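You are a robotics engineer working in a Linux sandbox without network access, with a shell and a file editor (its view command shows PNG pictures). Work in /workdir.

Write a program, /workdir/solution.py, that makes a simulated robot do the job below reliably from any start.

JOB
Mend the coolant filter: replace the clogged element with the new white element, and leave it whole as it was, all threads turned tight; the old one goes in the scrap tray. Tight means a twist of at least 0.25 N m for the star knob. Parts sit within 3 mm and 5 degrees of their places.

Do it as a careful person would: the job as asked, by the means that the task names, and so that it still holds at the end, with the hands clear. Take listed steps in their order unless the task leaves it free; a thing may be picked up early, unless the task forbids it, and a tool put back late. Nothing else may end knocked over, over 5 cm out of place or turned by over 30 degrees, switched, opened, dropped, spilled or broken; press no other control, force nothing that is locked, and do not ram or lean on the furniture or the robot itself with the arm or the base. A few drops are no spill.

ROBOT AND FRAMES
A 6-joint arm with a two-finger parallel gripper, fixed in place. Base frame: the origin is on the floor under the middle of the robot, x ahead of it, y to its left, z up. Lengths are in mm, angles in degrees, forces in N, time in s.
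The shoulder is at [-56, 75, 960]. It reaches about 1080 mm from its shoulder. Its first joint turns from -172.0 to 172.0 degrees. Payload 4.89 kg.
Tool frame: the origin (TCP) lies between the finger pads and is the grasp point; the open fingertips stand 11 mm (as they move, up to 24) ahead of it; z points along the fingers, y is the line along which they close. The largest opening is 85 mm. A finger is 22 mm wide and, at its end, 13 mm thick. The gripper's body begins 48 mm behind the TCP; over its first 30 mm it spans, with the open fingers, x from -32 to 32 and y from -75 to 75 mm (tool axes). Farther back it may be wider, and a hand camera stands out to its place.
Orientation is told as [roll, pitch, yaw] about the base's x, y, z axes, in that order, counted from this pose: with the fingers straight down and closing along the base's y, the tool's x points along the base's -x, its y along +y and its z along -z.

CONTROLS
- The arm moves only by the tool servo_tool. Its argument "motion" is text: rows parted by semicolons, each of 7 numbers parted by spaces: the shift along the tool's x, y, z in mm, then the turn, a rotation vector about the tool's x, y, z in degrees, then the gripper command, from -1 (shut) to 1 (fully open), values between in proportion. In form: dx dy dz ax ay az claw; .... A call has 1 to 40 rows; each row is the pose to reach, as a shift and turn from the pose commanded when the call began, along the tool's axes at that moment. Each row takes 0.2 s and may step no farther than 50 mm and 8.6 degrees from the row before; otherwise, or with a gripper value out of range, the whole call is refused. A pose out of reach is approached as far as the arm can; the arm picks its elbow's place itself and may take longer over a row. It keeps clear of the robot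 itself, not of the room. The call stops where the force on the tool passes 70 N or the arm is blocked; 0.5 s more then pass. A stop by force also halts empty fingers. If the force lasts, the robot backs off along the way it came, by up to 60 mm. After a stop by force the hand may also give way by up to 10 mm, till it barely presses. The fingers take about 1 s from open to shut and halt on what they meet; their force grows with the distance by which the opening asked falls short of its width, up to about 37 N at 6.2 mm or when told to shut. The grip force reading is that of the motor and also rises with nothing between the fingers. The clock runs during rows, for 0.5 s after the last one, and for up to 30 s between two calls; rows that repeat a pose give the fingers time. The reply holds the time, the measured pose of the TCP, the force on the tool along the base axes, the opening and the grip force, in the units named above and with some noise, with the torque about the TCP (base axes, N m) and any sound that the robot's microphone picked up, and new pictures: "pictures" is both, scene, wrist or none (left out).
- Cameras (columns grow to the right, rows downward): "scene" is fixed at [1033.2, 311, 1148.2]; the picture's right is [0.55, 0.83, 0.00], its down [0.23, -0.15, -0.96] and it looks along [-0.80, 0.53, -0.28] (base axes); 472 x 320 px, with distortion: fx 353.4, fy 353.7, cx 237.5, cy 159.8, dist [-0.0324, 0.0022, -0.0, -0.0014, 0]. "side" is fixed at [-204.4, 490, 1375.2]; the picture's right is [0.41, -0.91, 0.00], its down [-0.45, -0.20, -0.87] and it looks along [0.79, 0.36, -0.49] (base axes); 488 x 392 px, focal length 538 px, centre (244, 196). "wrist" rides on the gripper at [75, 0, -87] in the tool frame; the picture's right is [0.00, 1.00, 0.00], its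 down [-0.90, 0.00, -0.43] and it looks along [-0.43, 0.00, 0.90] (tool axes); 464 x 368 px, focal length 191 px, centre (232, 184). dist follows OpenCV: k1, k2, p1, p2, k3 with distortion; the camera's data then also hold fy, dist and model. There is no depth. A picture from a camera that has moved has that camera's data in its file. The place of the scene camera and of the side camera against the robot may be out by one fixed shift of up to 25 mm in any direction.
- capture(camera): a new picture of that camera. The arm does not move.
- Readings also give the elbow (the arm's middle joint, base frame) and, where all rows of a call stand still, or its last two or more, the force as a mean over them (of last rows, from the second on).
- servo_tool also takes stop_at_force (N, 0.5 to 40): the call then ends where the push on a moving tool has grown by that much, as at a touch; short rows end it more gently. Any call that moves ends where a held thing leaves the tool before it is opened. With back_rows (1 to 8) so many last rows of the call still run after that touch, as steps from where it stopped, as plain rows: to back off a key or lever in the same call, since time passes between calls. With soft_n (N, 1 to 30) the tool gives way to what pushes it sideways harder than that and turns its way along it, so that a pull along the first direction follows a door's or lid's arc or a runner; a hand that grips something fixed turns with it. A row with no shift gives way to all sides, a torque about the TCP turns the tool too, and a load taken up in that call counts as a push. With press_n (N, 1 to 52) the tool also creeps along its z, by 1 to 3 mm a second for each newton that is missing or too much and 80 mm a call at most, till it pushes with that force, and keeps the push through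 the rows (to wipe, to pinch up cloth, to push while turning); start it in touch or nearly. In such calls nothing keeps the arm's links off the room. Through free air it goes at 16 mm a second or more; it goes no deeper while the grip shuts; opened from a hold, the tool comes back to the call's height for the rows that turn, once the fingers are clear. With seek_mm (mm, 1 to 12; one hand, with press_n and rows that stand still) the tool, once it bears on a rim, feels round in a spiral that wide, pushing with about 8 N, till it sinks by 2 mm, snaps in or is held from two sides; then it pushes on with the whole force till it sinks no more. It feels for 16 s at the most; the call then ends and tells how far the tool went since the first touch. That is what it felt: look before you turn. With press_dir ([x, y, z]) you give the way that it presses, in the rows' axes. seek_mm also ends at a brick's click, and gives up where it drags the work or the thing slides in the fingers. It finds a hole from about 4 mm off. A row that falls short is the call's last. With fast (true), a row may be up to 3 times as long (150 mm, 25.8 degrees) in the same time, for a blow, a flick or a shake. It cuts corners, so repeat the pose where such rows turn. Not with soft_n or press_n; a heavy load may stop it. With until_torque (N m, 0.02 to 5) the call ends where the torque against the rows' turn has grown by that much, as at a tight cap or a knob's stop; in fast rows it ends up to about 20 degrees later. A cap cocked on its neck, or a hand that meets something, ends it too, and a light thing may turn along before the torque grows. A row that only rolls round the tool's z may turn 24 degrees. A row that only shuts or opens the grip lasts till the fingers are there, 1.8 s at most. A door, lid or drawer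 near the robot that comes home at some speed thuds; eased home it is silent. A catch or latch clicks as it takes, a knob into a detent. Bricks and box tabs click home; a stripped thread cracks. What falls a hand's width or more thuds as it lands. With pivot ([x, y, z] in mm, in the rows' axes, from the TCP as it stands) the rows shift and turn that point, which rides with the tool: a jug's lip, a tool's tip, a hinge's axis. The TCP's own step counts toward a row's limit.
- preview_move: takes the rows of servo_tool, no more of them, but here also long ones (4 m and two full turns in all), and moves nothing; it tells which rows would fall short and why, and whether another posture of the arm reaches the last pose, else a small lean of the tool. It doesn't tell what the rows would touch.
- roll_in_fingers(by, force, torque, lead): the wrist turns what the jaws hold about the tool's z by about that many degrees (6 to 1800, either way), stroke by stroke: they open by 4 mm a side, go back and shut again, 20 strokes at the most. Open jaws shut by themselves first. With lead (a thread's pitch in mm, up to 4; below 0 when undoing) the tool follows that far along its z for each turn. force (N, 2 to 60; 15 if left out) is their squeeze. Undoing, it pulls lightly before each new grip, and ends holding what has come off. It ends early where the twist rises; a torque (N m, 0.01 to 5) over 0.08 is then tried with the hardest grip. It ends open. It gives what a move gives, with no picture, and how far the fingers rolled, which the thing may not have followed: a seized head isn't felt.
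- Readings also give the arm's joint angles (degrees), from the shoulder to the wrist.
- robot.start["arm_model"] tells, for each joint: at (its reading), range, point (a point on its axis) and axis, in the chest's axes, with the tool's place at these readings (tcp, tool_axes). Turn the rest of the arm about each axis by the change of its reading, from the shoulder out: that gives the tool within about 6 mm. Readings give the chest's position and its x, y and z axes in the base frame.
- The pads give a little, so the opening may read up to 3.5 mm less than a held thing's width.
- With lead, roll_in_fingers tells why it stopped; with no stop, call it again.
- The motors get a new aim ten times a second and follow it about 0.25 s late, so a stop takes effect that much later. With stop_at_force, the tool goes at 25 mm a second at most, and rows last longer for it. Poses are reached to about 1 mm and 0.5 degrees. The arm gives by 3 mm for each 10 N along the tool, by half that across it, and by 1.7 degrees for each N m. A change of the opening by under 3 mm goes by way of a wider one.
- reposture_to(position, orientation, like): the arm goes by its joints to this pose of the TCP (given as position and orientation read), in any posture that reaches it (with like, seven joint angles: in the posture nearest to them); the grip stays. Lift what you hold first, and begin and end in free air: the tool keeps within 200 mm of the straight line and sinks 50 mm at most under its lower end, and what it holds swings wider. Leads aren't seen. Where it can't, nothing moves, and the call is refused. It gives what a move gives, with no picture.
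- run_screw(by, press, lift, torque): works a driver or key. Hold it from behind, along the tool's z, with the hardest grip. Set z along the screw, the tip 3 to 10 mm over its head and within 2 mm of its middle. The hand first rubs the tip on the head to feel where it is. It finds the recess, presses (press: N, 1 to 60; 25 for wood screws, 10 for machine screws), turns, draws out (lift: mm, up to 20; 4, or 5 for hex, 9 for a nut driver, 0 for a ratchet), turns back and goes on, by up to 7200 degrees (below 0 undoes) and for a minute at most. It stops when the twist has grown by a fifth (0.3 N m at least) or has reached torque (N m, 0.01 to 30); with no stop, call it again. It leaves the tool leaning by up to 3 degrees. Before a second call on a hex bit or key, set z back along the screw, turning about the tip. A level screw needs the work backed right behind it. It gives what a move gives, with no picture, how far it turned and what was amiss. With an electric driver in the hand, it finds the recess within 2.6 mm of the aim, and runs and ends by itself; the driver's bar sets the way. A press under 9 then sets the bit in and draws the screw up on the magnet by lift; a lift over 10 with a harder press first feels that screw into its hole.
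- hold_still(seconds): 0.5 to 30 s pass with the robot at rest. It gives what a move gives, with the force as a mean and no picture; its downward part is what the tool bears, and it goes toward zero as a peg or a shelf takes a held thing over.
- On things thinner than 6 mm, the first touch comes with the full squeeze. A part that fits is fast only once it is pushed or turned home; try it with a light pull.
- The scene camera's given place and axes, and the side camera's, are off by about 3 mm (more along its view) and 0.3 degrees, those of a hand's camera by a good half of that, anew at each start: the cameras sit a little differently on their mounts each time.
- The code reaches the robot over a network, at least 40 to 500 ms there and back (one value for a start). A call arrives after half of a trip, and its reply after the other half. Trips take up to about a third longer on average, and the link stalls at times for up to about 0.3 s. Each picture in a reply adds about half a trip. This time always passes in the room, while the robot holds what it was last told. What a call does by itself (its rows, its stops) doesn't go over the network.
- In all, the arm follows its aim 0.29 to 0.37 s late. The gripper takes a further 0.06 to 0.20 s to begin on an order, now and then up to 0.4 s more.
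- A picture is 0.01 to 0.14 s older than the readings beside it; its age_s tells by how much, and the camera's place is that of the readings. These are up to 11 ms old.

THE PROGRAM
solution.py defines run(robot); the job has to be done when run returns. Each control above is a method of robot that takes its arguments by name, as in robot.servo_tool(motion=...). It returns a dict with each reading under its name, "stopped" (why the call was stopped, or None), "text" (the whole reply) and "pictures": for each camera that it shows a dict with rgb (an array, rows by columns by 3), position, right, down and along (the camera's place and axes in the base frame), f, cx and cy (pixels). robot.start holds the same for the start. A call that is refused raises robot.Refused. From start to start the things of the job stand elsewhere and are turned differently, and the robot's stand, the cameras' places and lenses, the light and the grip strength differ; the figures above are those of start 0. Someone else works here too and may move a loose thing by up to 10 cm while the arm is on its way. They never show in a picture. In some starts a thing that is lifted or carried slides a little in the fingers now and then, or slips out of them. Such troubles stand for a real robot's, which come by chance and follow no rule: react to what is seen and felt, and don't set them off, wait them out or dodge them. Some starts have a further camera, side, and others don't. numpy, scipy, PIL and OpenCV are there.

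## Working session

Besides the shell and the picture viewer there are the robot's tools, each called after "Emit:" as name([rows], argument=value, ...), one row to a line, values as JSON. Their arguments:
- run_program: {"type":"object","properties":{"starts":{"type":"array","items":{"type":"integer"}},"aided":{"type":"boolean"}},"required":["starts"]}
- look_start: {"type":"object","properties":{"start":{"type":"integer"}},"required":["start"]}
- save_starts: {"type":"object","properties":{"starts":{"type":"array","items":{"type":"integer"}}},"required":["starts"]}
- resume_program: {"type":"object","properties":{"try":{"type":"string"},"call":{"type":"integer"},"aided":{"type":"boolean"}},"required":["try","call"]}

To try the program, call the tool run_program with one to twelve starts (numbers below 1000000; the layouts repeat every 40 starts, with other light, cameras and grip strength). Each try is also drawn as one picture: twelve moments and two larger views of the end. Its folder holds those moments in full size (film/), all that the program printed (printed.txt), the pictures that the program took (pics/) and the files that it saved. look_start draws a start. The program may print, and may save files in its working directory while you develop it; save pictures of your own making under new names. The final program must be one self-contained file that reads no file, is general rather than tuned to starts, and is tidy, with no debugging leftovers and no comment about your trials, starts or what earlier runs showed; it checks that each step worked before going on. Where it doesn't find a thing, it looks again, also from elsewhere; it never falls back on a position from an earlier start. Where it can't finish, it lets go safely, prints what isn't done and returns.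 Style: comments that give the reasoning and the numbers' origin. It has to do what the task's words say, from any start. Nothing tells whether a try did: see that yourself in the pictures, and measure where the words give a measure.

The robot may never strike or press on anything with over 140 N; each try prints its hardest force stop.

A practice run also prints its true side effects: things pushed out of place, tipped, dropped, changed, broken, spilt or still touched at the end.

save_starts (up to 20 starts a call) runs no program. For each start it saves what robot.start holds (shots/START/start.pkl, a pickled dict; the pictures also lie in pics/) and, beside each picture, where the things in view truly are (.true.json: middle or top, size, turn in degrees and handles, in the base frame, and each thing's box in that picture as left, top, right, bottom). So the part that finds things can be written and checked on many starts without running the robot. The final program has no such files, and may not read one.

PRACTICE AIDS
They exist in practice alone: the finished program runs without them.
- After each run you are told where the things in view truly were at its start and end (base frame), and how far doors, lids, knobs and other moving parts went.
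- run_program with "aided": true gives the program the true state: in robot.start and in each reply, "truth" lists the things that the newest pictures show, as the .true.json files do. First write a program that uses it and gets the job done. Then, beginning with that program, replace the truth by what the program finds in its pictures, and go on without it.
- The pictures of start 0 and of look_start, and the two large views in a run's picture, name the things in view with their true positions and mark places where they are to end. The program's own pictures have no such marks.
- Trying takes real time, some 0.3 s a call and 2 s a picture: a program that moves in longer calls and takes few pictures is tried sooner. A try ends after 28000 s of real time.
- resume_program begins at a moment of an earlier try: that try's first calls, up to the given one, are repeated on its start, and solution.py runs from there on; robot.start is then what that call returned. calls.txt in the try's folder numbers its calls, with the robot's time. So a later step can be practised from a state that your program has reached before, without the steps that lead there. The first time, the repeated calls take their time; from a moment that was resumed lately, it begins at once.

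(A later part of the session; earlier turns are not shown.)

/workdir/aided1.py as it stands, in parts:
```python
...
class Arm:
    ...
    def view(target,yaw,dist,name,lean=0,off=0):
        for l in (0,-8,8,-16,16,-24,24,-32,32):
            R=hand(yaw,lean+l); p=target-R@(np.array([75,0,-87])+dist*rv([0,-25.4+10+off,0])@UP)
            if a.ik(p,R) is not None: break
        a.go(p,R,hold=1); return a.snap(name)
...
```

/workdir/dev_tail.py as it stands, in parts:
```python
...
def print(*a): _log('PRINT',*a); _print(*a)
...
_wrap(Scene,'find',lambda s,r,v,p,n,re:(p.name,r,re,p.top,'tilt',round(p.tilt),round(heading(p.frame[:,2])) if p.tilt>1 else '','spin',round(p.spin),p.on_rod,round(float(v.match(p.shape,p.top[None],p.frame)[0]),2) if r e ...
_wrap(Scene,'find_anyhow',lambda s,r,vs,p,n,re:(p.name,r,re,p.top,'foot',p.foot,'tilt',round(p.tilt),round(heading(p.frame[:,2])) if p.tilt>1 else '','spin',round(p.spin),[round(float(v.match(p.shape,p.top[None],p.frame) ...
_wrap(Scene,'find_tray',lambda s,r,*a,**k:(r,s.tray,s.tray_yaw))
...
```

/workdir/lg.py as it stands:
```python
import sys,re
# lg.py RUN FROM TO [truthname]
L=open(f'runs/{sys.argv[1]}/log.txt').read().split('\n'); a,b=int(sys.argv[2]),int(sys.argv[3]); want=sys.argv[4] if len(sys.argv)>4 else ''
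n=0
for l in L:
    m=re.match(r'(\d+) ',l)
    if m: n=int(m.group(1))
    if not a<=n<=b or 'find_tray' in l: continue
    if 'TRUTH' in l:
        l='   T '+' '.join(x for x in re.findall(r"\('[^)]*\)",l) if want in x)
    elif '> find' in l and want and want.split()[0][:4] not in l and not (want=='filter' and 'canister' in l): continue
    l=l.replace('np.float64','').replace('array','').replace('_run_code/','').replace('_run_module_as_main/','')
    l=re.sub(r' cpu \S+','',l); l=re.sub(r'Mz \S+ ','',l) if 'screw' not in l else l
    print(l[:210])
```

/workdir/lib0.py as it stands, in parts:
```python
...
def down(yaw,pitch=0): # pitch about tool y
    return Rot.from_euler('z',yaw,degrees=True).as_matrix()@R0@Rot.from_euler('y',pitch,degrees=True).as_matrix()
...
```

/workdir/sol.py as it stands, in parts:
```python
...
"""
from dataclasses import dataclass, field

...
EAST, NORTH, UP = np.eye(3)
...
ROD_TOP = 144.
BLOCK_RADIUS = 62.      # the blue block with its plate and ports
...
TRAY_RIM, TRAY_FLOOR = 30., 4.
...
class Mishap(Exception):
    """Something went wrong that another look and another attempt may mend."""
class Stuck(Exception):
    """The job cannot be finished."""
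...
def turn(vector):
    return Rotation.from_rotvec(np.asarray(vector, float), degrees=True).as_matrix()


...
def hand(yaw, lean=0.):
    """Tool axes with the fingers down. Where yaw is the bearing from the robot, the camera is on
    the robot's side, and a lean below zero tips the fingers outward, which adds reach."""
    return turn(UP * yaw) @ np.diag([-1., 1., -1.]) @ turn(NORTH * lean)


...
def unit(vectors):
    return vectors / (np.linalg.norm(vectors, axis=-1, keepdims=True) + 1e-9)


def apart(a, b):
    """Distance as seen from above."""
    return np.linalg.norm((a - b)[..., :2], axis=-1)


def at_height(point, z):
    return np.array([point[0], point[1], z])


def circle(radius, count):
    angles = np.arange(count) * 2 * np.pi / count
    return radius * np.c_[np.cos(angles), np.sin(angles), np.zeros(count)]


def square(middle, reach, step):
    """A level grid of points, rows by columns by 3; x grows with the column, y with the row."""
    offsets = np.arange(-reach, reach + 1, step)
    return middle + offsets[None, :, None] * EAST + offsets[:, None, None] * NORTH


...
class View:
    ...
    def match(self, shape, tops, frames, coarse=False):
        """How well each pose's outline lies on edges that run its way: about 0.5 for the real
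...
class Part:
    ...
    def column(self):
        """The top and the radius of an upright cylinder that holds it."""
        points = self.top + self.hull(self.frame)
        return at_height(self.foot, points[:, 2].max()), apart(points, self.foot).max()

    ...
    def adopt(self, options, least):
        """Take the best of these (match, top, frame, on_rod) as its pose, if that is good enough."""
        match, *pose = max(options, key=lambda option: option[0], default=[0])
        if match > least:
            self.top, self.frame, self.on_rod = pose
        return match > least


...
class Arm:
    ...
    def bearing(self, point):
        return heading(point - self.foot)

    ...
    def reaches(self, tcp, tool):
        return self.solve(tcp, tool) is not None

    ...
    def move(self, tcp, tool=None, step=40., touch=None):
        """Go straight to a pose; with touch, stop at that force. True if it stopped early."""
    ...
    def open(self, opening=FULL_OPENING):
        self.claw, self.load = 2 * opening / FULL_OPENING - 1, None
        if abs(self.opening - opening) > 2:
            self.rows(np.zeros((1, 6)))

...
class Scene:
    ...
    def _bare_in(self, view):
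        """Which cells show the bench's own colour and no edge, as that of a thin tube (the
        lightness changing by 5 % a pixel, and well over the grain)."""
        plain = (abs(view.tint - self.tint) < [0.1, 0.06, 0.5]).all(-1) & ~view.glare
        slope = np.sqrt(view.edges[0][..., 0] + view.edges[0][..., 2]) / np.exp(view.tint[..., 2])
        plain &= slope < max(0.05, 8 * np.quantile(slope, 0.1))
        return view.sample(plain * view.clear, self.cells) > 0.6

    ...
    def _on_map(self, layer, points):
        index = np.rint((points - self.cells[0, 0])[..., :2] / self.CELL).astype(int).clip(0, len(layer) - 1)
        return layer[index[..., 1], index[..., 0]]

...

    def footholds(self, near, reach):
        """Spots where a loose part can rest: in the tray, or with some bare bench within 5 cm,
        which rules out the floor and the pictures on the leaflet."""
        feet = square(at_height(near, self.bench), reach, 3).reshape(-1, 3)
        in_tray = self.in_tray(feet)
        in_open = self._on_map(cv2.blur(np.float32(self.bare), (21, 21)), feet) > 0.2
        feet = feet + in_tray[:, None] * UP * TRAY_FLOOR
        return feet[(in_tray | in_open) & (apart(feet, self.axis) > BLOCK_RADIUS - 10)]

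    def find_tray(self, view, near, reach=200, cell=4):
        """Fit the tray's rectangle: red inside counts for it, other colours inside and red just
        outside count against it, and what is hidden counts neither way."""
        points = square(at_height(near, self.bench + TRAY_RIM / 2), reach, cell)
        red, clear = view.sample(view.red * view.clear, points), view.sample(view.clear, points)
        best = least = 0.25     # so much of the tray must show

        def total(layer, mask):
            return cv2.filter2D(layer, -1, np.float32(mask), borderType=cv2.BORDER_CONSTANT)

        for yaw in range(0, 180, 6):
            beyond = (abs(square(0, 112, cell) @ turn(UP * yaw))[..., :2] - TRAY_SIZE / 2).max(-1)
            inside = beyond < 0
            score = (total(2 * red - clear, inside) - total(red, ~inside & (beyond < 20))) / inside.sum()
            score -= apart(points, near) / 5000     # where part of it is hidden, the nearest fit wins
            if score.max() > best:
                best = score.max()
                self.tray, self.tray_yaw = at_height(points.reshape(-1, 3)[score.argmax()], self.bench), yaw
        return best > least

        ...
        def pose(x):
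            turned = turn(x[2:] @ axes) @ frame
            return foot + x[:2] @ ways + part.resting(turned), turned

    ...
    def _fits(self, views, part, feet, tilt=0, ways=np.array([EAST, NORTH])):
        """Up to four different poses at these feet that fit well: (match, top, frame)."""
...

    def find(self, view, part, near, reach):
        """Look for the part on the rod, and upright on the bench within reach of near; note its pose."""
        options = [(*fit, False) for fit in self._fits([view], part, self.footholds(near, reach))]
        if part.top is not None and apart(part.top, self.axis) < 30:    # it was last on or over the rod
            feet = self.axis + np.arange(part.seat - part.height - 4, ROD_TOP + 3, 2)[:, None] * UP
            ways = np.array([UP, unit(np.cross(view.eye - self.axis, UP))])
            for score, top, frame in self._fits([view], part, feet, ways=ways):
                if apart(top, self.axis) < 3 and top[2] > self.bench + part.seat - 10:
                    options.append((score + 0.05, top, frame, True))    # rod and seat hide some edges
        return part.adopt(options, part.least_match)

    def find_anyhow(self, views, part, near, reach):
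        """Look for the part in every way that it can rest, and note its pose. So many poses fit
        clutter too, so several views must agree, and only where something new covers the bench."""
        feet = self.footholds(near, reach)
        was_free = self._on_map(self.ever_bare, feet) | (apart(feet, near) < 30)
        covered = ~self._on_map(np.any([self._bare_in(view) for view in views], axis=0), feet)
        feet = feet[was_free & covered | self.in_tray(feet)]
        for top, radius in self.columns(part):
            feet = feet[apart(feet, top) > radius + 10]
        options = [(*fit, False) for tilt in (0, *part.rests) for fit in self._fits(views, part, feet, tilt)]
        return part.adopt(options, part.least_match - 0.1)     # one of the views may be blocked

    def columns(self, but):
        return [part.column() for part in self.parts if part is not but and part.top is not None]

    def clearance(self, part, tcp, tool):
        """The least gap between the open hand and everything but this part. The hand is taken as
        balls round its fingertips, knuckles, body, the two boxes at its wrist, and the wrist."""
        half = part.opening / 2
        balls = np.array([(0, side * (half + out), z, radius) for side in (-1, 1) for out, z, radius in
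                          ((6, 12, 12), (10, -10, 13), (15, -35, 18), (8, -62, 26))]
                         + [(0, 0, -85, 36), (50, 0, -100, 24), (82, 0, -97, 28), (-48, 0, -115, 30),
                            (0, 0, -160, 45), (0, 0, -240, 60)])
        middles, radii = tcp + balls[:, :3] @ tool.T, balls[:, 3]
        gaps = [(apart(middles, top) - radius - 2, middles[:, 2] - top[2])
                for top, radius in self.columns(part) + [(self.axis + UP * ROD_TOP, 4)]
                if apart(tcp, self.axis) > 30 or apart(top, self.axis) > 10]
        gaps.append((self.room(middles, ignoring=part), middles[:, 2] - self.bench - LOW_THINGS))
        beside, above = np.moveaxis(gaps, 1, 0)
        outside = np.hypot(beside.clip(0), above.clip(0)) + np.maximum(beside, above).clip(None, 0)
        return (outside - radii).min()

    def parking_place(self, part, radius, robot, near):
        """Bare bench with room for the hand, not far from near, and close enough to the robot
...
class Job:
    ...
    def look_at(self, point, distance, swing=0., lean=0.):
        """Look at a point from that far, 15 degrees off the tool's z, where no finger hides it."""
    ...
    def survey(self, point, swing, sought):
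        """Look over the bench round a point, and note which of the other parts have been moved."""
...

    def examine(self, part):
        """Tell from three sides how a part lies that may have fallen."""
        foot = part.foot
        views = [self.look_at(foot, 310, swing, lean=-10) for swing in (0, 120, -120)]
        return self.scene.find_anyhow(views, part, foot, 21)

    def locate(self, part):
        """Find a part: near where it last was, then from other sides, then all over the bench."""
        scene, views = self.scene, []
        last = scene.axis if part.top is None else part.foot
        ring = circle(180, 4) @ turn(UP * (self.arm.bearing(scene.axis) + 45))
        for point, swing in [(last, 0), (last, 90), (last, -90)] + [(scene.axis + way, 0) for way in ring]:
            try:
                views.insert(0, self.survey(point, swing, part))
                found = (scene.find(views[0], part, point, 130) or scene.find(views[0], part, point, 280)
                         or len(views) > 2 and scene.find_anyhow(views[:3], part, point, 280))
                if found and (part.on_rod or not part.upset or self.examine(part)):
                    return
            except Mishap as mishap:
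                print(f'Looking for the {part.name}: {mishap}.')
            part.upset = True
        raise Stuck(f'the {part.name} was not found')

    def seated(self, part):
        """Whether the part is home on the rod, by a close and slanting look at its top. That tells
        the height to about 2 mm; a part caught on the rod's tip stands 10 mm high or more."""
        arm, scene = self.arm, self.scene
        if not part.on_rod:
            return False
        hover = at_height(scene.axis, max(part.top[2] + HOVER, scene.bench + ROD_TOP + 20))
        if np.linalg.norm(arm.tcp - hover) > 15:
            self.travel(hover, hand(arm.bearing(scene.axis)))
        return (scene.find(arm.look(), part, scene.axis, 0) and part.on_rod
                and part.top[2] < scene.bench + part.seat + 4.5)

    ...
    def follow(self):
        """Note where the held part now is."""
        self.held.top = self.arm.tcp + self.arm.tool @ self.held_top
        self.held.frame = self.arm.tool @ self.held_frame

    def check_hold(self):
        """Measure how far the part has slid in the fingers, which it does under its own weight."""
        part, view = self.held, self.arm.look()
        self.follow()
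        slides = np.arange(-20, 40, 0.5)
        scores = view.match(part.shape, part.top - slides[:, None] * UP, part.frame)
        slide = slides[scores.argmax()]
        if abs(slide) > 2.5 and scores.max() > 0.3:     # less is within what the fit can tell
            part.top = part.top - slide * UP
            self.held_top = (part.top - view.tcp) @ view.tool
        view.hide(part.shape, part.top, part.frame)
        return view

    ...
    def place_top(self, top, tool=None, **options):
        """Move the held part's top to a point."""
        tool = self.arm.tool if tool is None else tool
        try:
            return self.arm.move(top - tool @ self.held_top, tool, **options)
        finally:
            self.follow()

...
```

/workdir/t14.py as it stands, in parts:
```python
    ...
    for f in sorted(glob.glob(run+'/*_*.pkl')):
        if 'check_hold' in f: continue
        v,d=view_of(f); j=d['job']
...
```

```bash
cd /workdir && python - <<'EOF'
s=open('sol.py').read()
def rep(a,b,n=1):
    global s
    assert s.count(a)==n,(s.count(a),a)
    s=s.replace(a,b)
a=s.index("    def footholds("); b=s.index("    def find_tray(")
s=s[:a]+'''    def columns(self, but):
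        return [part.column() for part in self.parts if part is not but and part.top is not None]

    def footholds(self, part, near, reach):
        """Spots where a loose part can rest: off the block and the other parts, and in the tray or
        with some bare bench within 5 cm, which rules out the floor and the pictures on the leaflet."""
        feet = square(at_height(near, self.bench), reach, 3).reshape(-1, 3)
        in_tray = self.in_tray(feet)
        free = in_tray | (self._on_map(cv2.blur(np.float32(self.bare), (21, 21)), feet) > 0.2)
        for top, radius in self.columns(part) + [(self.axis, BLOCK_RADIUS - 10)]:
            free &= apart(feet, top) > radius
        return (feet + in_tray[:, None] * UP * TRAY_FLOOR)[free]

    def newly_covered(self, views, part, near, reach):
        """The footholds in the tray, and those that were free but show no bench in these views."""
        feet = self.footholds(part, near, reach)
        was_free = self._on_map(self.ever_bare, feet) | (apart(feet, near) < 30)
        bare = self._on_map(np.any([self._bare_in(view) for view in views], axis=0), feet)
        return feet[was_free & ~bare | self.in_tray(feet)]

'''+s[b:]
a=s.index("    def find(self, view, part, near, reach):"); b=s.index("    def clearance(")
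s=s[:a]+'''    def find(self, view, part, near, reach):
        """Look for the part on the rod, and upright on the bench within reach of near, and note its
        pose. On the rod or right where it last was, a slightly poorer match will do."""
        last = np.full(3, np.inf) if part.top is None else part.top
        options = [(score + 0.05 * (apart(top, last) < 6), top, frame, False)
                   for score, top, frame in self._fits([view], part, self.footholds(part, near, reach))]
        if apart(last, self.axis) < 30:
            feet = self.axis + np.arange(part.seat - part.height - 4, ROD_TOP + 3, 2)[:, None] * UP
            ways = np.array([UP, unit(np.cross(view.eye - self.axis, UP))])
            options += [(score + 0.05, top, frame, True)
                        for score, top, frame in self._fits([view], part, feet, ways=ways)
                        if apart(top, self.axis) < 3 and top[2] > self.bench + part.seat - 10]
        return part.adopt(options, part.least_match)

    def find_anyhow(self, views, part, feet):
        """Look for the part in every way that it can rest, and note its pose. Among so many poses
        some fit clutter, so several views must agree; one of them may be blocked, though."""
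        options = [(*fit, False) for tilt in (0, *part.rests) for fit in self._fits(views, part, feet, tilt)]
        return part.adopt(options, part.least_match - 0.1)

'''+s[b:]
a=s.index("    def examine(self, part):"); b=s.index("    def seated(")
s=s[:a]+'''    def examine(self, part):
        """Tell from three sides how a part lies that may have fallen."""
        views = []
        for swing in (0, 120, -120):
            with suppress(Mishap):      # a view from the far side may be out of reach
                views.append(self.look_at(part.foot, 310, swing, lean=-10))
        return views and self.scene.find_anyhow(views, part, self.scene.footholds(part, part.foot, 21))

    def locate(self, part):
        """Find a part: near where it last was, then from other sides, then all over the bench."""
        scene, views = self.scene, []
        last = scene.axis if part.top is None else part.foot
        ring = circle(180, 4) @ turn(UP * (self.arm.bearing(scene.axis) + 45))
        for point, swing in [(last, 0), (last, 90), (last, -90)] + [(scene.axis + way, 0) for way in ring]:
            try:
                views = [self.survey(point, swing, part), *views[:2]]
            except Mishap as mishap:
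                print(f'Looking for the {part.name}: {mishap}.')
                continue
            if scene.find(views[0], part, point, 130) or scene.find(views[0], part, point, 280):
                # From afar the knob looks the same upside down.
                if part is not self.knob or part.on_rod or not part.upset or self.examine(part):
                    return
            elif len(views) == 3 and scene.find_anyhow(views, part, scene.newly_covered(views, part, point, 280)):
                if self.examine(part):
                    return
            part.upset = True
        raise Stuck(f'the {part.name} was not found')

'''+s[b:]
rep("from dataclasses import","from contextlib import suppress\nfrom dataclasses import")
open('sol.py','w').write(s)
d=open('dev_tail.py').read()
d=d.replace("lambda s,r,vs,p,n,re:(p.name,r,re,p.top,","lambda s,r,vs,p,ft:(p.name,r,len(ft),p.top,")
open('dev_tail.py','w').write(d)
EOF
cat > exp_slip.py <<'EOF'


# ======== experiment: let one part fall while it is carried
_carry=Job.carry
def _sab(self,foot,yaws,lean):
    if not hasattr(self,'rng'):
        self.rng=np.random.default_rng(int(self.robot.start['pictures']['wrist']['rgb'].astype(int).sum())%100000)
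        self.nc=0; self.when=int(self.rng.choice(WHEN))
    self.nc+=1
    if self.nc==self.when:
        arm=self.arm; part=self.held; rng=self.rng
        spot=self.scene.parking_place(part,40,arm.foot,self.scene.axis)
        self.place_top(at_height(spot,part.top[2]))
        for _ in range(30):
            tool=hand(arm.bearing(spot)+rng.uniform(-100,100),-rng.uniform(25,40))
            z=self.scene.bench+(rng.uniform(70,170) if part is self.knob else part.height+rng.uniform(15,40))
            if arm.reaches(at_height(spot,z),tool) and arm.reaches(at_height(spot,arm.tcp[2]),tool): break
        else: tool=arm.tool
        arm.move(at_height(spot,arm.tcp[2]),tool); arm.move(at_height(spot,z),tool); self.follow()
        arm.open(85); print('SABOTAGE',part.name,spot.round())
        part.frame=turn(UP*part.spin); part.top=spot+UP*(part.height+170)
        self.robot.hold_still(seconds=1)
        raise Mishap('it slipped out of the fingers')
    return _carry(self,foot,yaws,lean)
Job.carry=_sab
WHEN=[1,2,3,4,5,6]
EOF
cat sol.py dev_tail.py exp_slip.py > solution.py && python -c "import solution"
```

```text
(no output)
```

Emit:
run_program(starts=[65,67,68,69,70,72,75,76], aided=true)

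```text
start 65: the program ran to its end; ended at 1483 s after 457 calls; force stops 0; side effects: none; picture: runs/020_start65/film.png
truly, at the start (base frame, mm): white element middle [432.0, 714.0, 776.0], turned 80.0 degrees; filter canister middle [530.0, 645.0, 827.0], turned 0.0 degrees; star knob middle [530.0, 645.0, 887.0], turned 0.0 degrees; filter scrap tray top [700.0, 655.0, 744.0], turned 0.0 degrees; brass valve middle [884.0, -75.0, 872.0], turned -130.0 degrees; hose elbow middle [940.0, -79.0, 874.0], turned -30.0 degrees
truly, at the end (base frame, mm): white element middle [530.0, 646.0, 822.0], turned 57.0 degrees; filter canister middle [531.0, 644.0, 827.0], turned -3.0 degrees; star knob middle [376.0, 642.0, 759.0], turned 85.0 degrees; clogged element middle [696.0, 657.0, 780.0], turned -8.0 degrees; filter scrap tray top [700.0, 655.0, 744.0], turned 0.0 degrees; red-ringed collet middle [375.0, 785.0, 760.0], turned -2.0 degrees; black tube plug middle [259.0, 791.0, 747.0], turned 0.0 degrees; black air tube middle [240.0, 657.0, 743.0]; black tube plug middle [221.0, 791.0, 747.0], turned 0.0 degrees; green tube plug middle [187.0, 791.0, 747.0], turned 0.0 degrees; green air tube middle [168.0, 662.0, 743.0]; yellow-ringed collet middle [615.0, 845.0, 760.0], turned -2.0 degrees; green tube plug middle [149.0, 791.0, 747.0], turned 0.0 degrees; filter leaflet middle [467.0, 1014.0, 873.0], turned 4.0 degrees; scrap tray middle [700.0, 655.0, 755.0], turned 0.0 degrees
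SABOTAGE star knob [405. 585. 739.]
The star knob: it slipped out of the fingers; looking again.
The star knob: something is in its way; looking again.
Setting the star knob aside: something is in its way.
Stopped, as 10 attempts with the star knob failed. Not done: tighten the knob, check that the clogged element is still in the tray.

start 67: the program ran to its end; ended at 538 s after 257 calls; force stops 0; side effects: none; picture: runs/020_start67/film.png
truly, at the start (base frame, mm): white element middle [420.0, 638.0, 776.0], turned -115.0 degrees; filter canister middle [430.0, 745.0, 827.0], turned 0.0 degrees; star knob middle [430.0, 745.0, 887.0], turned 0.0 degrees; filter scrap tray top [600.0, 755.0, 744.0], turned 0.0 degrees; green air tube middle [68.0, 762.0, 743.0]; black air tube middle [140.0, 757.0, 743.0]
truly, at the end (base frame, mm): white element middle [431.0, 746.0, 822.0], turned -112.0 degrees; filter canister middle [430.0, 746.0, 827.0], turned 3.0 degrees; star knob middle [430.0, 745.0, 887.0], turned -92.0 degrees; clogged element middle [602.0, 748.0, 780.0], turned 48.0 degrees; filter scrap tray top [601.0, 755.0, 744.0], turned 0.0 degrees; scrap tray middle [601.0, 755.0, 755.0], turned 0.0 degrees; yellow-ringed collet middle [515.0, 945.0, 760.0], turned -2.0 degrees
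The canister: it slipped out of the fingers; looking again.
SABOTAGE clogged element [225. 661. 739.]
The clogged element: it slipped out of the fingers; looking again.
The clogged element: it is no longer where it was; looking again.
The clogged element: it slipped out of the fingers; looking again.
The filter is mended.

start 68: the program ran to its end; ended at 869 s after 324 calls; force stops 0; side effects: none; picture: runs/020_start68/film.png
truly, at the start (base frame, mm): white element middle [387.0, 736.0, 776.0], turned -108.0 degrees; filter canister middle [380.0, 595.0, 827.0], turned 0.0 degrees; star knob middle [380.0, 595.0, 887.0], turned 0.0 degrees; filter scrap tray top [550.0, 605.0, 744.0], turned 0.0 degrees; green air tube middle [18.0, 612.0, 743.0]; black air tube middle [90.0, 607.0, 743.0]
truly, at the end (base frame, mm): white element middle [379.0, 595.0, 822.0], turned -97.0 degrees; filter canister middle [379.0, 595.0, 827.0], turned 2.0 degrees; star knob middle [380.0, 595.0, 887.0], turned 148.0 degrees; clogged element middle [546.0, 608.0, 780.0], turned -15.0 degrees; filter scrap tray top [550.0, 605.0, 744.0], turned 0.0 degrees; scrap tray middle [550.0, 605.0, 755.0], turned 0.0 degrees; yellow-ringed collet middle [465.0, 795.0, 760.0], turned -2.0 degrees
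SABOTAGE star knob [250. 575. 740.]
The star knob: it slipped out of the fingers; looking again.
The star knob: something is in its way; looking again.
Setting the star knob aside: something is in its way.
The filter is mended.

start 69: the program ran to its end; ended at 478 s after 229 calls; force stops 0; side effects: none; picture: runs/020_start69/film.png
truly, at the start (base frame, mm): white element middle [549.0, -501.0, 776.0], turned -53.0 degrees; filter canister middle [645.0, -480.0, 827.0], turned -90.0 degrees; star knob middle [645.0, -480.0, 887.0], turned -90.0 degrees; filter scrap tray top [655.0, -650.0, 744.0], turned -90.0 degrees; green air tube middle [662.0, -118.0, 743.0]; green tube plug middle [791.0, -99.0, 747.0], turned -90.0 degrees; green tube plug middle [791.0, -137.0, 747.0], turned -90.0 degrees; black air tube middle [657.0, -190.0, 743.0]; black tube plug middle [791.0, -171.0, 747.0], turned -90.0 degrees; black tube plug middle [791.0, -209.0, 747.0], turned -90.0 degrees
truly, at the end (base frame, mm): white element middle [645.0, -480.0, 822.0], turned -47.0 degrees; filter canister middle [644.0, -479.0, 827.0], turned -94.0 degrees; star knob middle [645.0, -480.0, 887.0], turned 106.0 degrees; clogged element middle [661.0, -648.0, 780.0], turned -98.0 degrees; filter scrap tray top [655.0, -650.0, 744.0], turned -90.0 degrees; scrap tray middle [655.0, -650.0, 755.0], turned -90.0 degrees; yellow-ringed collet middle [845.0, -565.0, 760.0], turned -92.0 degrees; red-ringed collet middle [785.0, -325.0, 760.0], turned -92.0 degrees
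SABOTAGE canister [ 720. -285.  739.]
The canister: it slipped out of the fingers; looking again.
The filter is mended.

start 70: the program ran to its end; ended at 790 s after 294 calls; force stops 0; side effects: none; picture: runs/020_start70/film.png
truly, at the start (base frame, mm): white element middle [614.0, 382.0, 776.0], turned -122.0 degrees; filter canister middle [760.0, 223.0, 827.0], turned -45.0 degrees; star knob middle [760.0, 223.0, 887.0], turned -45.0 degrees; filter scrap tray top [887.0, 110.0, 744.0], turned -45.0 degrees
truly, at the end (base frame, mm): white element middle [759.0, 223.0, 822.0], turned 75.0 degrees; filter canister middle [760.0, 222.0, 827.0], turned 79.0 degrees; star knob middle [760.0, 223.0, 887.0], turned 163.0 degrees; clogged element middle [892.0, 112.0, 780.0], turned -56.0 degrees; filter scrap tray top [887.0, 110.0, 744.0], turned -45.0 degrees; scrap tray middle [887.0, 110.0, 755.0], turned -45.0 degrees; yellow-ringed collet middle [962.0, 304.0, 760.0], turned -47.0 degrees
SABOTAGE canister [750. 358. 739.]
The canister: it slipped out of the fingers; looking again.
The white element: it is no longer where it was; looking again.
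The filter is mended.

start 72: the program ran to its end; ended at 615 s after 251 calls; force stops 0; side effects: none; picture: runs/020_start72/film.png
truly, at the start (base frame, mm): white element middle [230.0, 719.0, 776.0], turned -74.0 degrees; filter canister middle [380.0, 645.0, 827.0], turned 0.0 degrees; star knob middle [380.0, 645.0, 887.0], turned 0.0 degrees; filter scrap tray top [550.0, 655.0, 744.0], turned 0.0 degrees
truly, at the end (base frame, mm): white element middle [380.0, 645.0, 822.0], turned -72.0 degrees; filter canister middle [380.0, 645.0, 827.0], turned -6.0 degrees; star knob middle [380.0, 645.0, 887.0], turned 150.0 degrees; clogged element middle [547.0, 658.0, 780.0], turned -10.0 degrees; filter scrap tray top [550.0, 655.0, 744.0], turned 0.0 degrees; scrap tray middle [550.0, 655.0, 755.0], turned 0.0 degrees; yellow-ringed collet middle [465.0, 845.0, 760.0], turned -2.0 degrees
SABOTAGE star knob [250. 590. 739.]
The star knob: it slipped out of the fingers; looking again.
The filter is mended.

start 75: the program ran to its end; ended at 473 s after 234 calls; force stops 0; side effects: none; picture: runs/020_start75/film.png
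truly, at the start (base frame, mm): white element middle [701.0, 331.0, 776.0], turned 109.0 degrees; filter canister middle [795.0, 187.0, 827.0], turned -45.0 degrees; star knob middle [795.0, 187.0, 887.0], turned -45.0 degrees; filter scrap tray top [923.0, 74.0, 744.0], turned -45.0 degrees; green air tube middle [552.0, 455.0, 743.0]; black air tube middle [599.0, 401.0, 743.0]
truly, at the end (base frame, mm): white element middle [795.0, 188.0, 822.0], turned 96.0 degrees; filter canister middle [796.0, 188.0, 827.0], turned -107.0 degrees; star knob middle [795.0, 187.0, 887.0], turned 160.0 degrees; clogged element middle [923.0, 78.0, 780.0], turned -54.0 degrees; filter scrap tray top [923.0, 74.0, 744.0], turned -45.0 degrees; scrap tray middle [923.0, 74.0, 755.0], turned -45.0 degrees; yellow-ringed collet middle [997.0, 269.0, 760.0], turned -47.0 degrees
The canister: it is no longer where it was; looking again.
SABOTAGE canister [735. 317. 739.]
The canister: it slipped out of the fingers; looking again.
The filter is mended.

start 76: the program ran to its end; ended at 487 s after 229 calls; force stops 0; side effects: none; picture: runs/020_start76/film.png
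truly, at the start (base frame, mm): white element middle [196.0, 624.0, 776.0], turned -77.0 degrees; filter canister middle [380.0, 645.0, 827.0], turned 0.0 degrees; star knob middle [380.0, 645.0, 887.0], turned 0.0 degrees; filter scrap tray top [550.0, 655.0, 744.0], turned 0.0 degrees; black air tube middle [90.0, 657.0, 743.0]; green air tube middle [18.0, 662.0, 743.0]
truly, at the end (base frame, mm): white element middle [380.0, 646.0, 822.0], turned -46.0 degrees; filter canister middle [380.0, 646.0, 827.0], turned 0.0 degrees; star knob middle [380.0, 645.0, 887.0], turned 26.0 degrees; clogged element middle [546.0, 658.0, 780.0], turned -10.0 degrees; filter scrap tray top [550.0, 655.0, 744.0], turned 0.0 degrees; scrap tray middle [550.0, 655.0, 755.0], turned 0.0 degrees; yellow-ringed collet middle [465.0, 845.0, 760.0], turned -2.0 degrees
SABOTAGE white element [175. 730. 739.]
The white element: it slipped out of the fingers; looking again.
The filter is mended.
```

```bash
cd /workdir && cat > lg2.py <<'EOF'
import sys,re
# lg2.py RUN : the story after the first PRINT
L=open(f'runs/{sys.argv[1]}/log.txt').read().split('\n'); want=sys.argv[2]; lim=int(sys.argv[3]) if len(sys.argv)>3 else 99
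n=0; on=False; T=''; k=0
for l in L:
    m=re.match(r'(\d+) ',l)
    if m: n=int(m.group(1))
    if 'TRUTH' in l: T=' '.join(x for x in re.findall(r"\('[^)]*\)",l) if want in x)
    if 'SABOT' in l: on=True
    if not on: continue
    w='canister' if want=='filter' else want
    if 'PRINT' in l or ('find_anyhow' in l and w in l) or (('posture' in l or 'check_hold' in l) and w in l and l.startswith('   >')) or 'take/shut' in l:
        l=l.replace('np.float64','').replace('array','').replace('np.','').replace("'",'')
        if 'take/shut' in l: l='shut w'+l.split(' w ')[1]
        print(n,l[:170].strip(),('T'+T[12:]) if 'anyhow' in l or 'check_hold' in l else ''); k+=1
        if k>=lim: break
EOF
python lg2.py 020_start65 star 44
```

```text
73 PRINT SABOTAGE star knob [405. 585. 739.] 
74 PRINT The star knob: it slipped out of the fingers; looking again. 
84 > find_anyhow (star knob, True_, 225, ([576.7, 556. , 739.2]), foot, ([576.7, 556. , 739.2]), tilt, 180, 45, spin, 138, [0.64, 0.59, 0.62]) cpu 14.7 T [577.0, 556.0, 753.0], 180)
92 shut w55.6 
111 shut w39.4 
130 shut w39.8 
150 shut w55.7 
171 > find_anyhow (star knob, True_, 225, ([576.7, 555.9, 739.2]), foot, ([576.7, 555.9, 739.2]), tilt, 180, 35, spin, 138, [0.65, 0.57, 0.62]) cpu 13.5 T [577.0, 556.0, 753.0], 180)
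171 > posture (star knob, 61, -16, room, (18.1)) cpu 0.1 
177 shut w42.4 
179 > check_hold (star knob, ([ 5. , -0. , 27.6]), (163.9), ([573.7, 557.1, 939.6])) cpu 0.1 T [573.0, 558.0, 953.0], 180)
179 > posture (star knob, -70, -16, room, (31.4)) cpu 0.0 
181 > check_hold (star knob, ([ 5. , -0. , 27.6]), (163.9), ([401.7, 619.3, 940.2])) cpu 0.2 T [402.0, 619.0, 954.0], 180)
184 > check_hold (star knob, ([ 5. , -0. , 27.6]), (163.9), ([400.1, 619.6, 739.2])) cpu 0.2 T [400.0, 619.0, 753.0], 180)
196 > find_anyhow (star knob, True_, 225, ([400.1, 619.1, 739.2]), foot, ([400.1, 619.1, 739.2]), tilt, 180, 134, spin, 142, [0.64, 0.58, 0.61]) cpu 16.0 T [400.0, 619.0, 753.0], 180)
196 > posture (star knob, 50, 45, room, (17.7)) cpu 0.0 
201 shut w42.3 
203 > check_hold (star knob, ([-12.5,  -0. ,  25.8]), (-135.0), ([400.3, 618.2, 939.7])) cpu 0.2 T [400.0, 618.0, 953.0], 180)
203 > posture (star knob, -71, -45, room, (-13.0)) cpu 0.1 
206 > check_hold (star knob, ([-12.5,  -0. ,  25.8]), (-135.0), ([389.5, 709.4, 939.2])) cpu 0.2 T [376.0, 711.0, 939.0], 90)
209 > check_hold (star knob, ([-12.5,  -0. ,  25.8]), (-135.0), ([391.6, 709. , 759. ])) cpu 0.1 T [378.0, 710.0, 759.0], 90)
219 > find_anyhow (star knob, True_, 1367, ([386.6, 708.4, 762.3]), foot, ([382. , 709.6, 739.2]), tilt, 53, -15, spin, 47, [0.25, 0.34, 0.33]) cpu 43.0 T [377.0, 710.0, 759.0], 90)
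226 > find_anyhow (star knob, True_, 225, ([376.6, 708.4, 758.2]), foot, ([382.6, 708. , 739.2]), tilt, 90, 176, spin, -94, [0.27, 0.38, 0.37]) cpu 19.5 T [377.0, 710.0, 759.0], 90)
226 > posture (star knob, 111, 0, room, (7.0)) cpu 0.1 
231 shut w42.4 
233 > check_hold (star knob, ([-7.6, -0. , 11. ]), (-89.7), ([374.5, 709.3, 938.5])) cpu 0.2 T [375.0, 709.0, 939.0], 90)
233 > posture (star knob, -111, -37, room, (21.3)) cpu 0.1 
236 > check_hold (star knob, ([-7.6, -0. , 11. ]), (-89.7), ([398.5, 615.9, 939.8])) cpu 0.2 T [398.0, 617.0, 940.0], 127)
239 > check_hold (star knob, ([-7.6, -0. , 11. ]), (-89.7), ([397.1, 615.9, 762.9])) cpu 0.2 T [396.0, 617.0, 763.0], 127)
251 > find_anyhow (star knob, True_, 225, ([394.5, 619.1, 739.2]), foot, ([394.5, 619.1, 739.2]), tilt, 180, 24, spin, 161, [0.67, 0.59, 0.63]) cpu 18.5 T [395.0, 620.0, 753.0], 180)
251 > posture (star knob, 69, 45, room, (29.0)) cpu 0.0 
256 shut w42.2 
258 > check_hold (star knob, ([-10.7,  -0. ,  22.3]), (-134.9), ([393.5, 618.1, 942.3])) cpu 0.2 T [394.0, 618.0, 953.0], 180)
258 > posture (star knob, -71, -45, room, (-13.0)) cpu 0.0 
261 > check_hold (star knob, ([-10.7,  -0. ,  22.3]), (-134.9), ([391.4, 709.4, 940.1])) cpu 0.2 T [381.0, 710.0, 940.0], 90)
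264 > check_hold (star knob, ([-10.7,  -0. ,  22.3]), (-134.9), ([390.4, 707.8, 758.9])) cpu 0.1 T [380.0, 709.0, 759.0], 90)
274 > find_anyhow (star knob, True_, 1149, ([379.7, 710. , 762.4]), foot, ([384.5, 710. , 739.2]), tilt, 53, 179, spin, -144, [0.23, 0.34, 0.33]) cpu 30.6 T [380.0, 709.0, 759.0], 90)
281 > find_anyhow (star knob, True_, 225, ([379.1, 707.9, 758.2]), foot, ([385.1, 707.5, 739.2]), tilt, 90, 176, spin, -94, [0.27, 0.4, 0.35]) cpu 16.9 T [380.0, 709.0, 759.0], 90)
281 > posture (star knob, 111, 0, room, (7.0)) cpu 0.1 
286 shut w41.8 
288 > check_hold (star knob, ([-5.2, -0. , 12.2]), (-90.1), ([378.2, 705. , 939. ])) cpu 0.2 T [379.0, 705.0, 940.0], 90)
288 > posture (star knob, -111, -37, room, (21.6)) cpu 0.0 
291 > check_hold (star knob, ([-5.2, -0. , 12.2]), (-90.1), ([398.3, 611.8, 939. ])) cpu 0.2 T [397.0, 613.0, 939.0], 127)
294 > check_hold (star knob, ([-5.2, -0. , 12.2]), (-90.1), ([398.5, 610.2, 763. ])) cpu 0.2 T [397.0, 611.0, 763.0], 127)
```

```bash
cd /workdir && python lg2.py 020_start68 star 60 | tail -n +3 | grep -v "shut\|posture" | cut -c1-200; echo; python lg2.py 020_start70 filter 30 | grep "anyhow\|posture\|PRINT"; python lg2.py 020_start75 filter 30 | grep "anyhow\|PRINT";  python lg2.py 020_start67 clogged 30 | grep "anyhow\|PRINT"; python lg2.py 020_start69 filter 30 | grep "anyhow\|PRINT"; python lg2.py 020_start76 white 30 | grep "anyhow\|PRINT"
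```

```text
81 > find_anyhow (star knob, True_, 623, ([292.4, 549.1, 758.7]), foot, ([289.8, 554.5, 739.7]), tilt, 90, -64, spin, 25, [0.26, 0.37, 0.33]) cpu 15.0 T [285.0, 560.0, 759.0], 90)
88 > find_anyhow (star knob, True_, 225, ([292. , 549. , 758.7]), foot, ([289.4, 554.4, 739.7]), tilt, 90, -64, spin, 26, [0.33, 0.33, 0.4]) cpu 12.4 T [285.0, 560.0, 759.0], 90)
173 > find_anyhow (star knob, True_, 1629, ([113.6, 726.8, 762.9]), foot, ([118.3, 727.8, 739.7]), tilt, 53, -168, spin, -107, [0.26, 0.42, 0.39]) cpu 25.0 T [285.0, 560.0, 759.0], 90)
180 > find_anyhow (star knob, False_, 225, ([113.6, 726.8, 762.9]), foot, ([118.3, 727.8, 739.7]), tilt, 53, -168, spin, -107, None) cpu 6.9 T [285.0, 560.0, 759.0], 90)
182 > find_anyhow (star knob, True_, 2107, ([292.9, 549.3, 758.7]), foot, ([290.3, 554.7, 739.7]), tilt, 90, -64, spin, 26, [0.38, 0.27, 0.37]) cpu 32.9 T [285.0, 560.0, 759.0], 90)
189 > find_anyhow (star knob, True_, 225, ([291.7, 548.8, 758.7]), foot, ([289.2, 554.2, 739.7]), tilt, 90, -65, spin, 25, [0.34, 0.33, 0.38]) cpu 18.9 T [285.0, 560.0, 759.0], 90)
196 > check_hold (star knob, ([-4.8, -0. , 11.8]), (-90.1), ([292.6, 547.5, 938.7])) cpu 0.2 T [287.0, 559.0, 939.0], 90)
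198 > check_hold (star knob, ([-4.8, -0. , 11.8]), (-90.1), ([324.8, 718.3, 940.7])) cpu 0.2 T [316.0, 725.0, 934.0], 52)
201 > check_hold (star knob, ([-4.8, -0. , 11.8]), (-90.1), ([322.5, 715.5, 763. ])) cpu 0.2 T [314.0, 723.0, 756.0], 52)
213 > find_anyhow (star knob, True_, 225, ([321.2, 714.7, 762.9]), foot, ([317.6, 717.8, 739.7]), tilt, 53, -41, spin, -5, [0.54, 0.57, 0.36]) cpu 15.7 T [313.0, 721.0, 756.0], 52)
219 > check_hold (star knob, ([-4.6, -0. ,  7.5]), (-53.0), ([320.8, 714. , 939.2])) cpu 0.2 T [313.0, 721.0, 925.0], 54)
222 > check_hold (star knob, ([-4.6, -0. , -4. ]), (-53.0), ([245.9, 582.9, 950. ])) cpu 0.2 T [255.0, 576.0, 924.0], 53)
225 > check_hold (star knob, ([-4.6, -0. , -4. ]), (-53.0), ([247.3, 581.8, 781.6])) cpu 0.2 T [256.0, 575.0, 756.0], 53)
225 PRINT The star knob: something is in its way; looking again. 
227 > check_hold (star knob, ([-4.6, -0. , -4. ]), (-53.0), ([246.7, 581.6, 939.2])) cpu 0.2 T [255.0, 575.0, 914.0], 53)
229 > check_hold (star knob, ([-4.6, -0. , -4. ]), (-53.0), ([332.8, 721.5, 938.2])) cpu 0.2 T [343.0, 718.0, 913.0], 54)
232 > check_hold (star knob, ([-4.6, -0. , -4. ]), (-53.0), ([335.8, 721.4, 781.7])) cpu 0.2 T [346.0, 718.0, 756.0], 54)
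232 PRINT Setting the star knob aside: something is in its way. 
245 > find_anyhow (star knob, True_, 225, ([336.2, 723.2, 763. ]), foot, ([340.3, 720.8, 739.7]), tilt, 53, 149, spin, -161, [0.42, 0.37, 0.6]) cpu 15.9 T [345.0, 718.0, 756.0], 52)
252 > check_hold (star knob, ([-2.5, -0. ,  5.6]), (-26.4), ([337.3, 721.8, 937.9])) cpu 0.1 T [347.0, 717.0, 931.0], 52)
254 > check_hold (star knob, ([-2.5, -0. ,  5.6]), (-26.4), ([250.3, 579.8, 940.9])) cpu 0.2 T [250.0, 579.0, 928.0], 4)
257 > check_hold (star knob, ([-2.5, -0. ,  5.6]), (-26.4), ([251. , 581. , 766.4])) cpu 0.2 T [251.0, 580.0, 754.0], 4)
269 > find_anyhow (star knob, True_, 225, ([250.6, 581. , 765.7]), foot, ([250.6, 581. , 739.7]), tilt, 0, , spin, 30, [0.63, 0.47, 0.58]) cpu 15.8 T [250.0, 581.0, 753.0], 0)
277 > check_hold (star knob, ([ 0. , -0. ,  2.2]), (0.8), ([251.5, 579. , 940.2])) cpu 0.2 T [251.0, 579.0, 927.0], 0)
279 > check_hold (star knob, ([ 0. , -0. ,  2.2]), (0.8), ([380.2, 594.9, 939.6])) cpu 0.2 T [380.0, 595.0, 924.0], 0)
282 > check_hold (star knob, ([0. , 0. , 5.7]), (0.8), ([380.1, 594.9, 906.2])) cpu 0.2 T [380.0, 595.0, 894.0], 0)
324 PRINT The filter is mended. 

93 PRINT SABOTAGE canister [750. 358. 739.] 
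94 PRINT The canister: it slipped out of the fingers; looking again. 
102 > find_anyhow (canister, True_, 1945, ([691.6, 353.9, 767. ]), foot, ([738. , 361.7, 739.3]), tilt, 90, -170, spin, 99, [0.31, 0.32, 0.15]) cpu 4.7 T [737.0, 363.0, 768.0], 90)
109 > find_anyhow (canister, True_, 225, ([690.8, 355.5, 767.4]), foot, ([737.3, 362.6, 739.3]), tilt, 90, -171, spin, -81, [0.26, 0.41, 0.37]) cpu 2.4 T [737.0, 363.0, 768.0], 90)
134 PRINT The white element: it is no longer where it was; looking again. 
164 > find_anyhow (canister, True_, 2215, ([693.2, 345.8, 767.1]), foot, ([738.7, 357.6, 739.3]), tilt, 90, -165, spin, 105, [0.21, 0.31, 0.17]) cpu 7.5 T [737.0, 363.0, 768.0], 90)
171 > find_anyhow (canister, True_, 225, ([691. , 355. , 767.4]), foot, ([737.4, 362.2, 739.3]), tilt, 90, -171, spin, -81, [0.27, 0.41, 0.36]) cpu 2.7 T [737.0, 363.0, 768.0], 90)
171 > posture (canister, -19, 0, room, (5.4)) cpu 0.1 
178 > posture (canister, 90, 0, room, (36.1)) cpu 0.0 
193 > find_anyhow (canister, True_, 1536, ([665.6, 345.4, 767.1]), foot, ([639.5, 384.5, 739.3]), tilt, 90, -56, spin, 34, [0.33, 0.28, 0.3]) cpu 8.8 T [638.0, 383.0, 768.0], 90)
200 > find_anyhow (canister, True_, 225, ([664.2, 343.9, 767. ]), foot, ([638.1, 383. , 739.3]), tilt, 90, -56, spin, 34, [0.35, 0.3, 0.33]) cpu 3.6 T [638.0, 383.0, 768.0], 90)
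200 > posture (canister, -89, 45, room, (4.7)) cpu 0.0 
206 > posture (canister, 0, -45, room, (8.8)) cpu 0.3 
217 > posture (canister, 0, 0, room, (18.4)) cpu 0.6 
224 > posture (canister, -51, 0, room, (48.1)) cpu 0.1 
155 PRINT SABOTAGE canister [735. 317. 739.] 
156 PRINT The canister: it slipped out of the fingers; looking again. 
234 PRINT The filter is mended. 
120 PRINT SABOTAGE clogged element [225. 661. 739.] 
121 PRINT The clogged element: it slipped out of the fingers; looking again. 
129 PRINT The clogged element: it is no longer where it was; looking again. 
139 PRINT The clogged element: it slipped out of the fingers; looking again. 
257 PRINT The filter is mended. 
149 PRINT SABOTAGE canister [ 720. -285.  739.] 
150 PRINT The canister: it slipped out of the fingers; looking again. 
229 PRINT The filter is mended. 
130 PRINT SABOTAGE white element [175. 730. 739.] 
131 PRINT The white element: it slipped out of the fingers; looking again. 
229 PRINT The filter is mended. 
```

```bash
cd /workdir && python - <<'EOF'
s=open('sol.py').read()
def rep(a,b,n=1):
    global s
    assert s.count(a)==n,(s.count(a),a)
    s=s.replace(a,b)
rep('''        some fit clutter, so several views must agree; one of them may be blocked, though."""
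        options = [(*fit, False) for tilt in (0, *part.rests) for fit in self._fits(views, part, feet, tilt)]
''','''        some fit clutter, so several views must agree; one of them may be blocked, though. Turned
        end for end it fits nearly as well, and then the way it was last known to point decides."""
        options = [(score + 0.02 * frame[:, 2] @ part.frame[:, 2], top, frame, False)
                   for tilt in (0, *part.rests) for score, top, frame in self._fits(views, part, feet, tilt)]
''')
rep("""        if abs(slide) > 2.5 and scores.max() > 0.3:     # less is within what the fit can tell
""","""        if part.upright and abs(slide) > 2.5 and scores.max() > 0.3:    # less is within the fit's error
""")
open('sol.py','w').write(s)
EOF
cat sol.py dev_tail.py > solution.py && python -c "import solution"; grep -h "knob_is_loose" runs/019_start2[5789]/log.txt | grep "^   >" | tr -d '\n' | sed 's/   > knob_is_loose//g; s/cpu 0.0//g'; echo; python lg.py 019_start25 168 214 star | grep -v "^   [T>]" | grep "screw_on\|roll" | cut -c1-190
```

```text
 False  False  False  False  False  False  False  False  True  False  False  False  False  False  False  False  False  False  True  False  False  False  False  False  False  False  False  False  True  False  False  False  False  False  False  False  False  False  True  False 
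173 screw_on/roll 373.2 [529.0, 647.0, 906.9] [0.0, 0.4, -65.7] F [-6.7, 3.7, -0.5] Mz 0.01 w 38.0 
174 screw_on/knob_is_loose 374.5 [528.9, 647.0, 906.9] [0.0, 0.4, -65.8] F [-0.4, -0.1, -0.6] Mz 0.0 w 38.0 ['stopped in row 3: the force on the tool changed by as much a']
175 screw_on/regrip_knob/open 376.2 [529.0, 647.0, 906.9] [-0.1, 0.4, -65.8] F [-0.05, 0.03, -0.17] Mz 0.02 w 60.5 
176 screw_on/regrip_knob/roll 379.1 [529.0, 646.9, 906.5] [-0.3, -0.4, 174.4] F [-0.3, -0.2, 1.1] Mz 0.02 w 60.5 
177 screw_on/regrip_knob/move 380.2 [529.4, 646.1, 906.7] [0.1, -0.1, 174.2] F [-0.5, 0.1, -0.1] Mz -0.02 w 60.5 
178 screw_on/regrip_knob/shut 382.7 [529.6, 645.0, 906.7] [0.2, 0.0, 174.1] F [-1.27, -3.08, 1.26] Mz 0.02 w 38.1 
179 screw_on/roll 385.6 [530.2, 644.5, 905.9] [0.1, 0.0, -65.7] F [-0.3, 0.2, -0.6] Mz 0.02 w 37.6 
180 screw_on/regrip_knob/open 387.1 [530.2, 644.5, 905.9] [0.1, 0.0, -65.7] F [0.03, -0.15, -0.04] Mz 0.01 w 60.4 
181 screw_on/regrip_knob/roll 390.0 [529.5, 645.6, 905.8] [-0.1, -0.1, 174.2] F [0.2, 0.0, 0.4] Mz -0.01 w 60.4 
182 screw_on/regrip_knob/shut 391.7 [529.9, 645.0, 906.1] [0.0, -0.1, 174.3] F [-0.17, -1.33, 0.49] Mz -0.02 w 38.0 
183 screw_on/roll 394.6 [530.0, 644.8, 905.1] [0.0, -0.2, -65.9] F [-0.3, -3.4, -0.5] Mz 0.05 w 38.0 
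184 screw_on/regrip_knob/open 396.1 [529.8, 645.2, 905.2] [0.0, -0.2, -66.0] F [0.18, -0.92, 0.05] Mz 0.0 w 60.3 
185 screw_on/regrip_knob/roll 399.0 [530.6, 645.4, 904.6] [-0.1, 0.1, 174.2] F [0.6, -0.9, -0.5] Mz 0.01 w 60.3 
186 screw_on/regrip_knob/shut 400.7 [530.6, 644.9, 904.8] [-0.1, 0.1, 174.0] F [0.04, -0.56, 0.23] Mz 0.0 w 37.5 
187 screw_on/roll 403.6 [529.8, 645.6, 904.1] [-0.1, 0.1, -66.0] F [-2.7, -1.3, 0.7] Mz 0.03 w 37.5 
188 screw_on/regrip_knob/open 405.1 [530.0, 645.7, 904.1] [-0.1, 0.1, -66.0] F [-0.59, -0.33, 0.22] Mz -0.02 w 60.3 
189 screw_on/regrip_knob/roll 408.0 [529.9, 646.0, 903.2] [0.1, -0.1, 174.5] F [-0.2, -1.0, 0.0] Mz 0.0 w 60.3 
190 screw_on/regrip_knob/shut 410.3 [530.1, 645.0, 903.5] [0.2, 0.1, 174.3] F [0.54, -2.26, 0.41] Mz -0.01 w 37.7 
191 screw_on/roll 414.1 [529.9, 644.9, 902.7] [0.0, 0.1, -65.7] F [0.5, 0.4, -2.2] Mz -0.03 w 37.8 
192 screw_on/regrip_knob/open 416.4 [530.0, 645.1, 903.7] [0.0, 0.1, -65.7] F [-0.12, 0.03, -0.57] Mz -0.02 w 60.6 
193 screw_on/regrip_knob/roll 419.2 [529.9, 645.0, 903.3] [0.0, 0.2, 174.4] F [0.3, -0.1, -0.1] Mz -0.02 w 60.6 
194 screw_on/regrip_knob/shut 421.7 [530.0, 645.1, 903.5] [-0.1, 0.2, 174.1] F [-0.08, 0.22, 0.05] Mz 0.0 w 37.4 
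195 screw_on/roll 424.6 [530.1, 645.0, 902.9] [-0.1, 0.2, -65.9] F [-2.6, -2.1, 0.7] Mz 0.05 w 37.4 
196 screw_on/regrip_knob/open 426.3 [531.2, 645.2, 902.9] [0.0, -0.1, -65.7] F [-0.42, -0.5, -0.01] Mz 0.02 w 60.2 
197 screw_on/regrip_knob/roll 429.2 [530.1, 644.9, 902.3] [-0.1, 0.0, 174.4] F [0.1, 0.7, 0.0] Mz 0.02 w 60.2 
198 screw_on/regrip_knob/shut 430.9 [530.2, 644.9, 902.5] [-0.1, 0.0, 174.2] F [-0.21, -0.19, 0.18] Mz 0.0 w 37.9 
199 screw_on/roll 433.8 [530.0, 645.3, 901.7] [-0.1, 0.0, -65.6] F [-0.2, 0.6, 0.0] Mz 0.03 w 37.9 
200 screw_on/regrip_knob/open 435.3 [530.0, 645.3, 901.7] [-0.1, 0.0, -65.6] F [-0.02, -0.02, -0.04] Mz 0.03 w 60.5 
201 screw_on/regrip_knob/roll 438.2 [530.0, 645.0, 901.8] [-0.2, 0.0, 174.5] F [-0.6, -0.1, -0.4] Mz 0.01 w 60.5 
202 screw_on/regrip_knob/shut 439.9 [530.1, 645.0, 902.1] [-0.2, 0.1, 174.3] F [-0.05, 0.05, 0.16] Mz 0.0 w 37.8 
203 screw_on/roll 442.8 [530.1, 645.0, 901.2] [-0.1, 0.0, -65.9] F [0.2, 0.4, -0.3] Mz 0.05 w 37.8 
204 screw_on/regrip_knob/open 444.2 [530.0, 645.0, 901.3] [0.4, 0.1, -65.9] F [0.4, 0.31, 0.26] Mz 0.0 w 60.4 
205 screw_on/regrip_knob/roll 447.1 [530.0, 645.2, 901.1] [0.1, 0.2, 174.3] F [0.4, -0.7, -0.5] Mz 0.02 w 60.4 
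206 screw_on/regrip_knob/shut 449.4 [530.0, 644.9, 901.3] [0.1, 0.2, 174.2] F [-0.02, -0.11, 0.12] Mz -0.01 w 38.2 
207 screw_on/roll 450.8 [530.0, 645.0, 901.2] [0.1, 0.2, 139.7] F [0.0, 1.4, -0.3] Mz -0.4 w 37.3 ['stopped in row 4: the torque grew by the amount asked; the c']
208 screw_on/release/open 452.7 [530.0, 645.0, 901.2] [0.2, 0.2, 140.1] F [-0.03, 0.14, -0.14] Mz -0.01 w 60.2 
```

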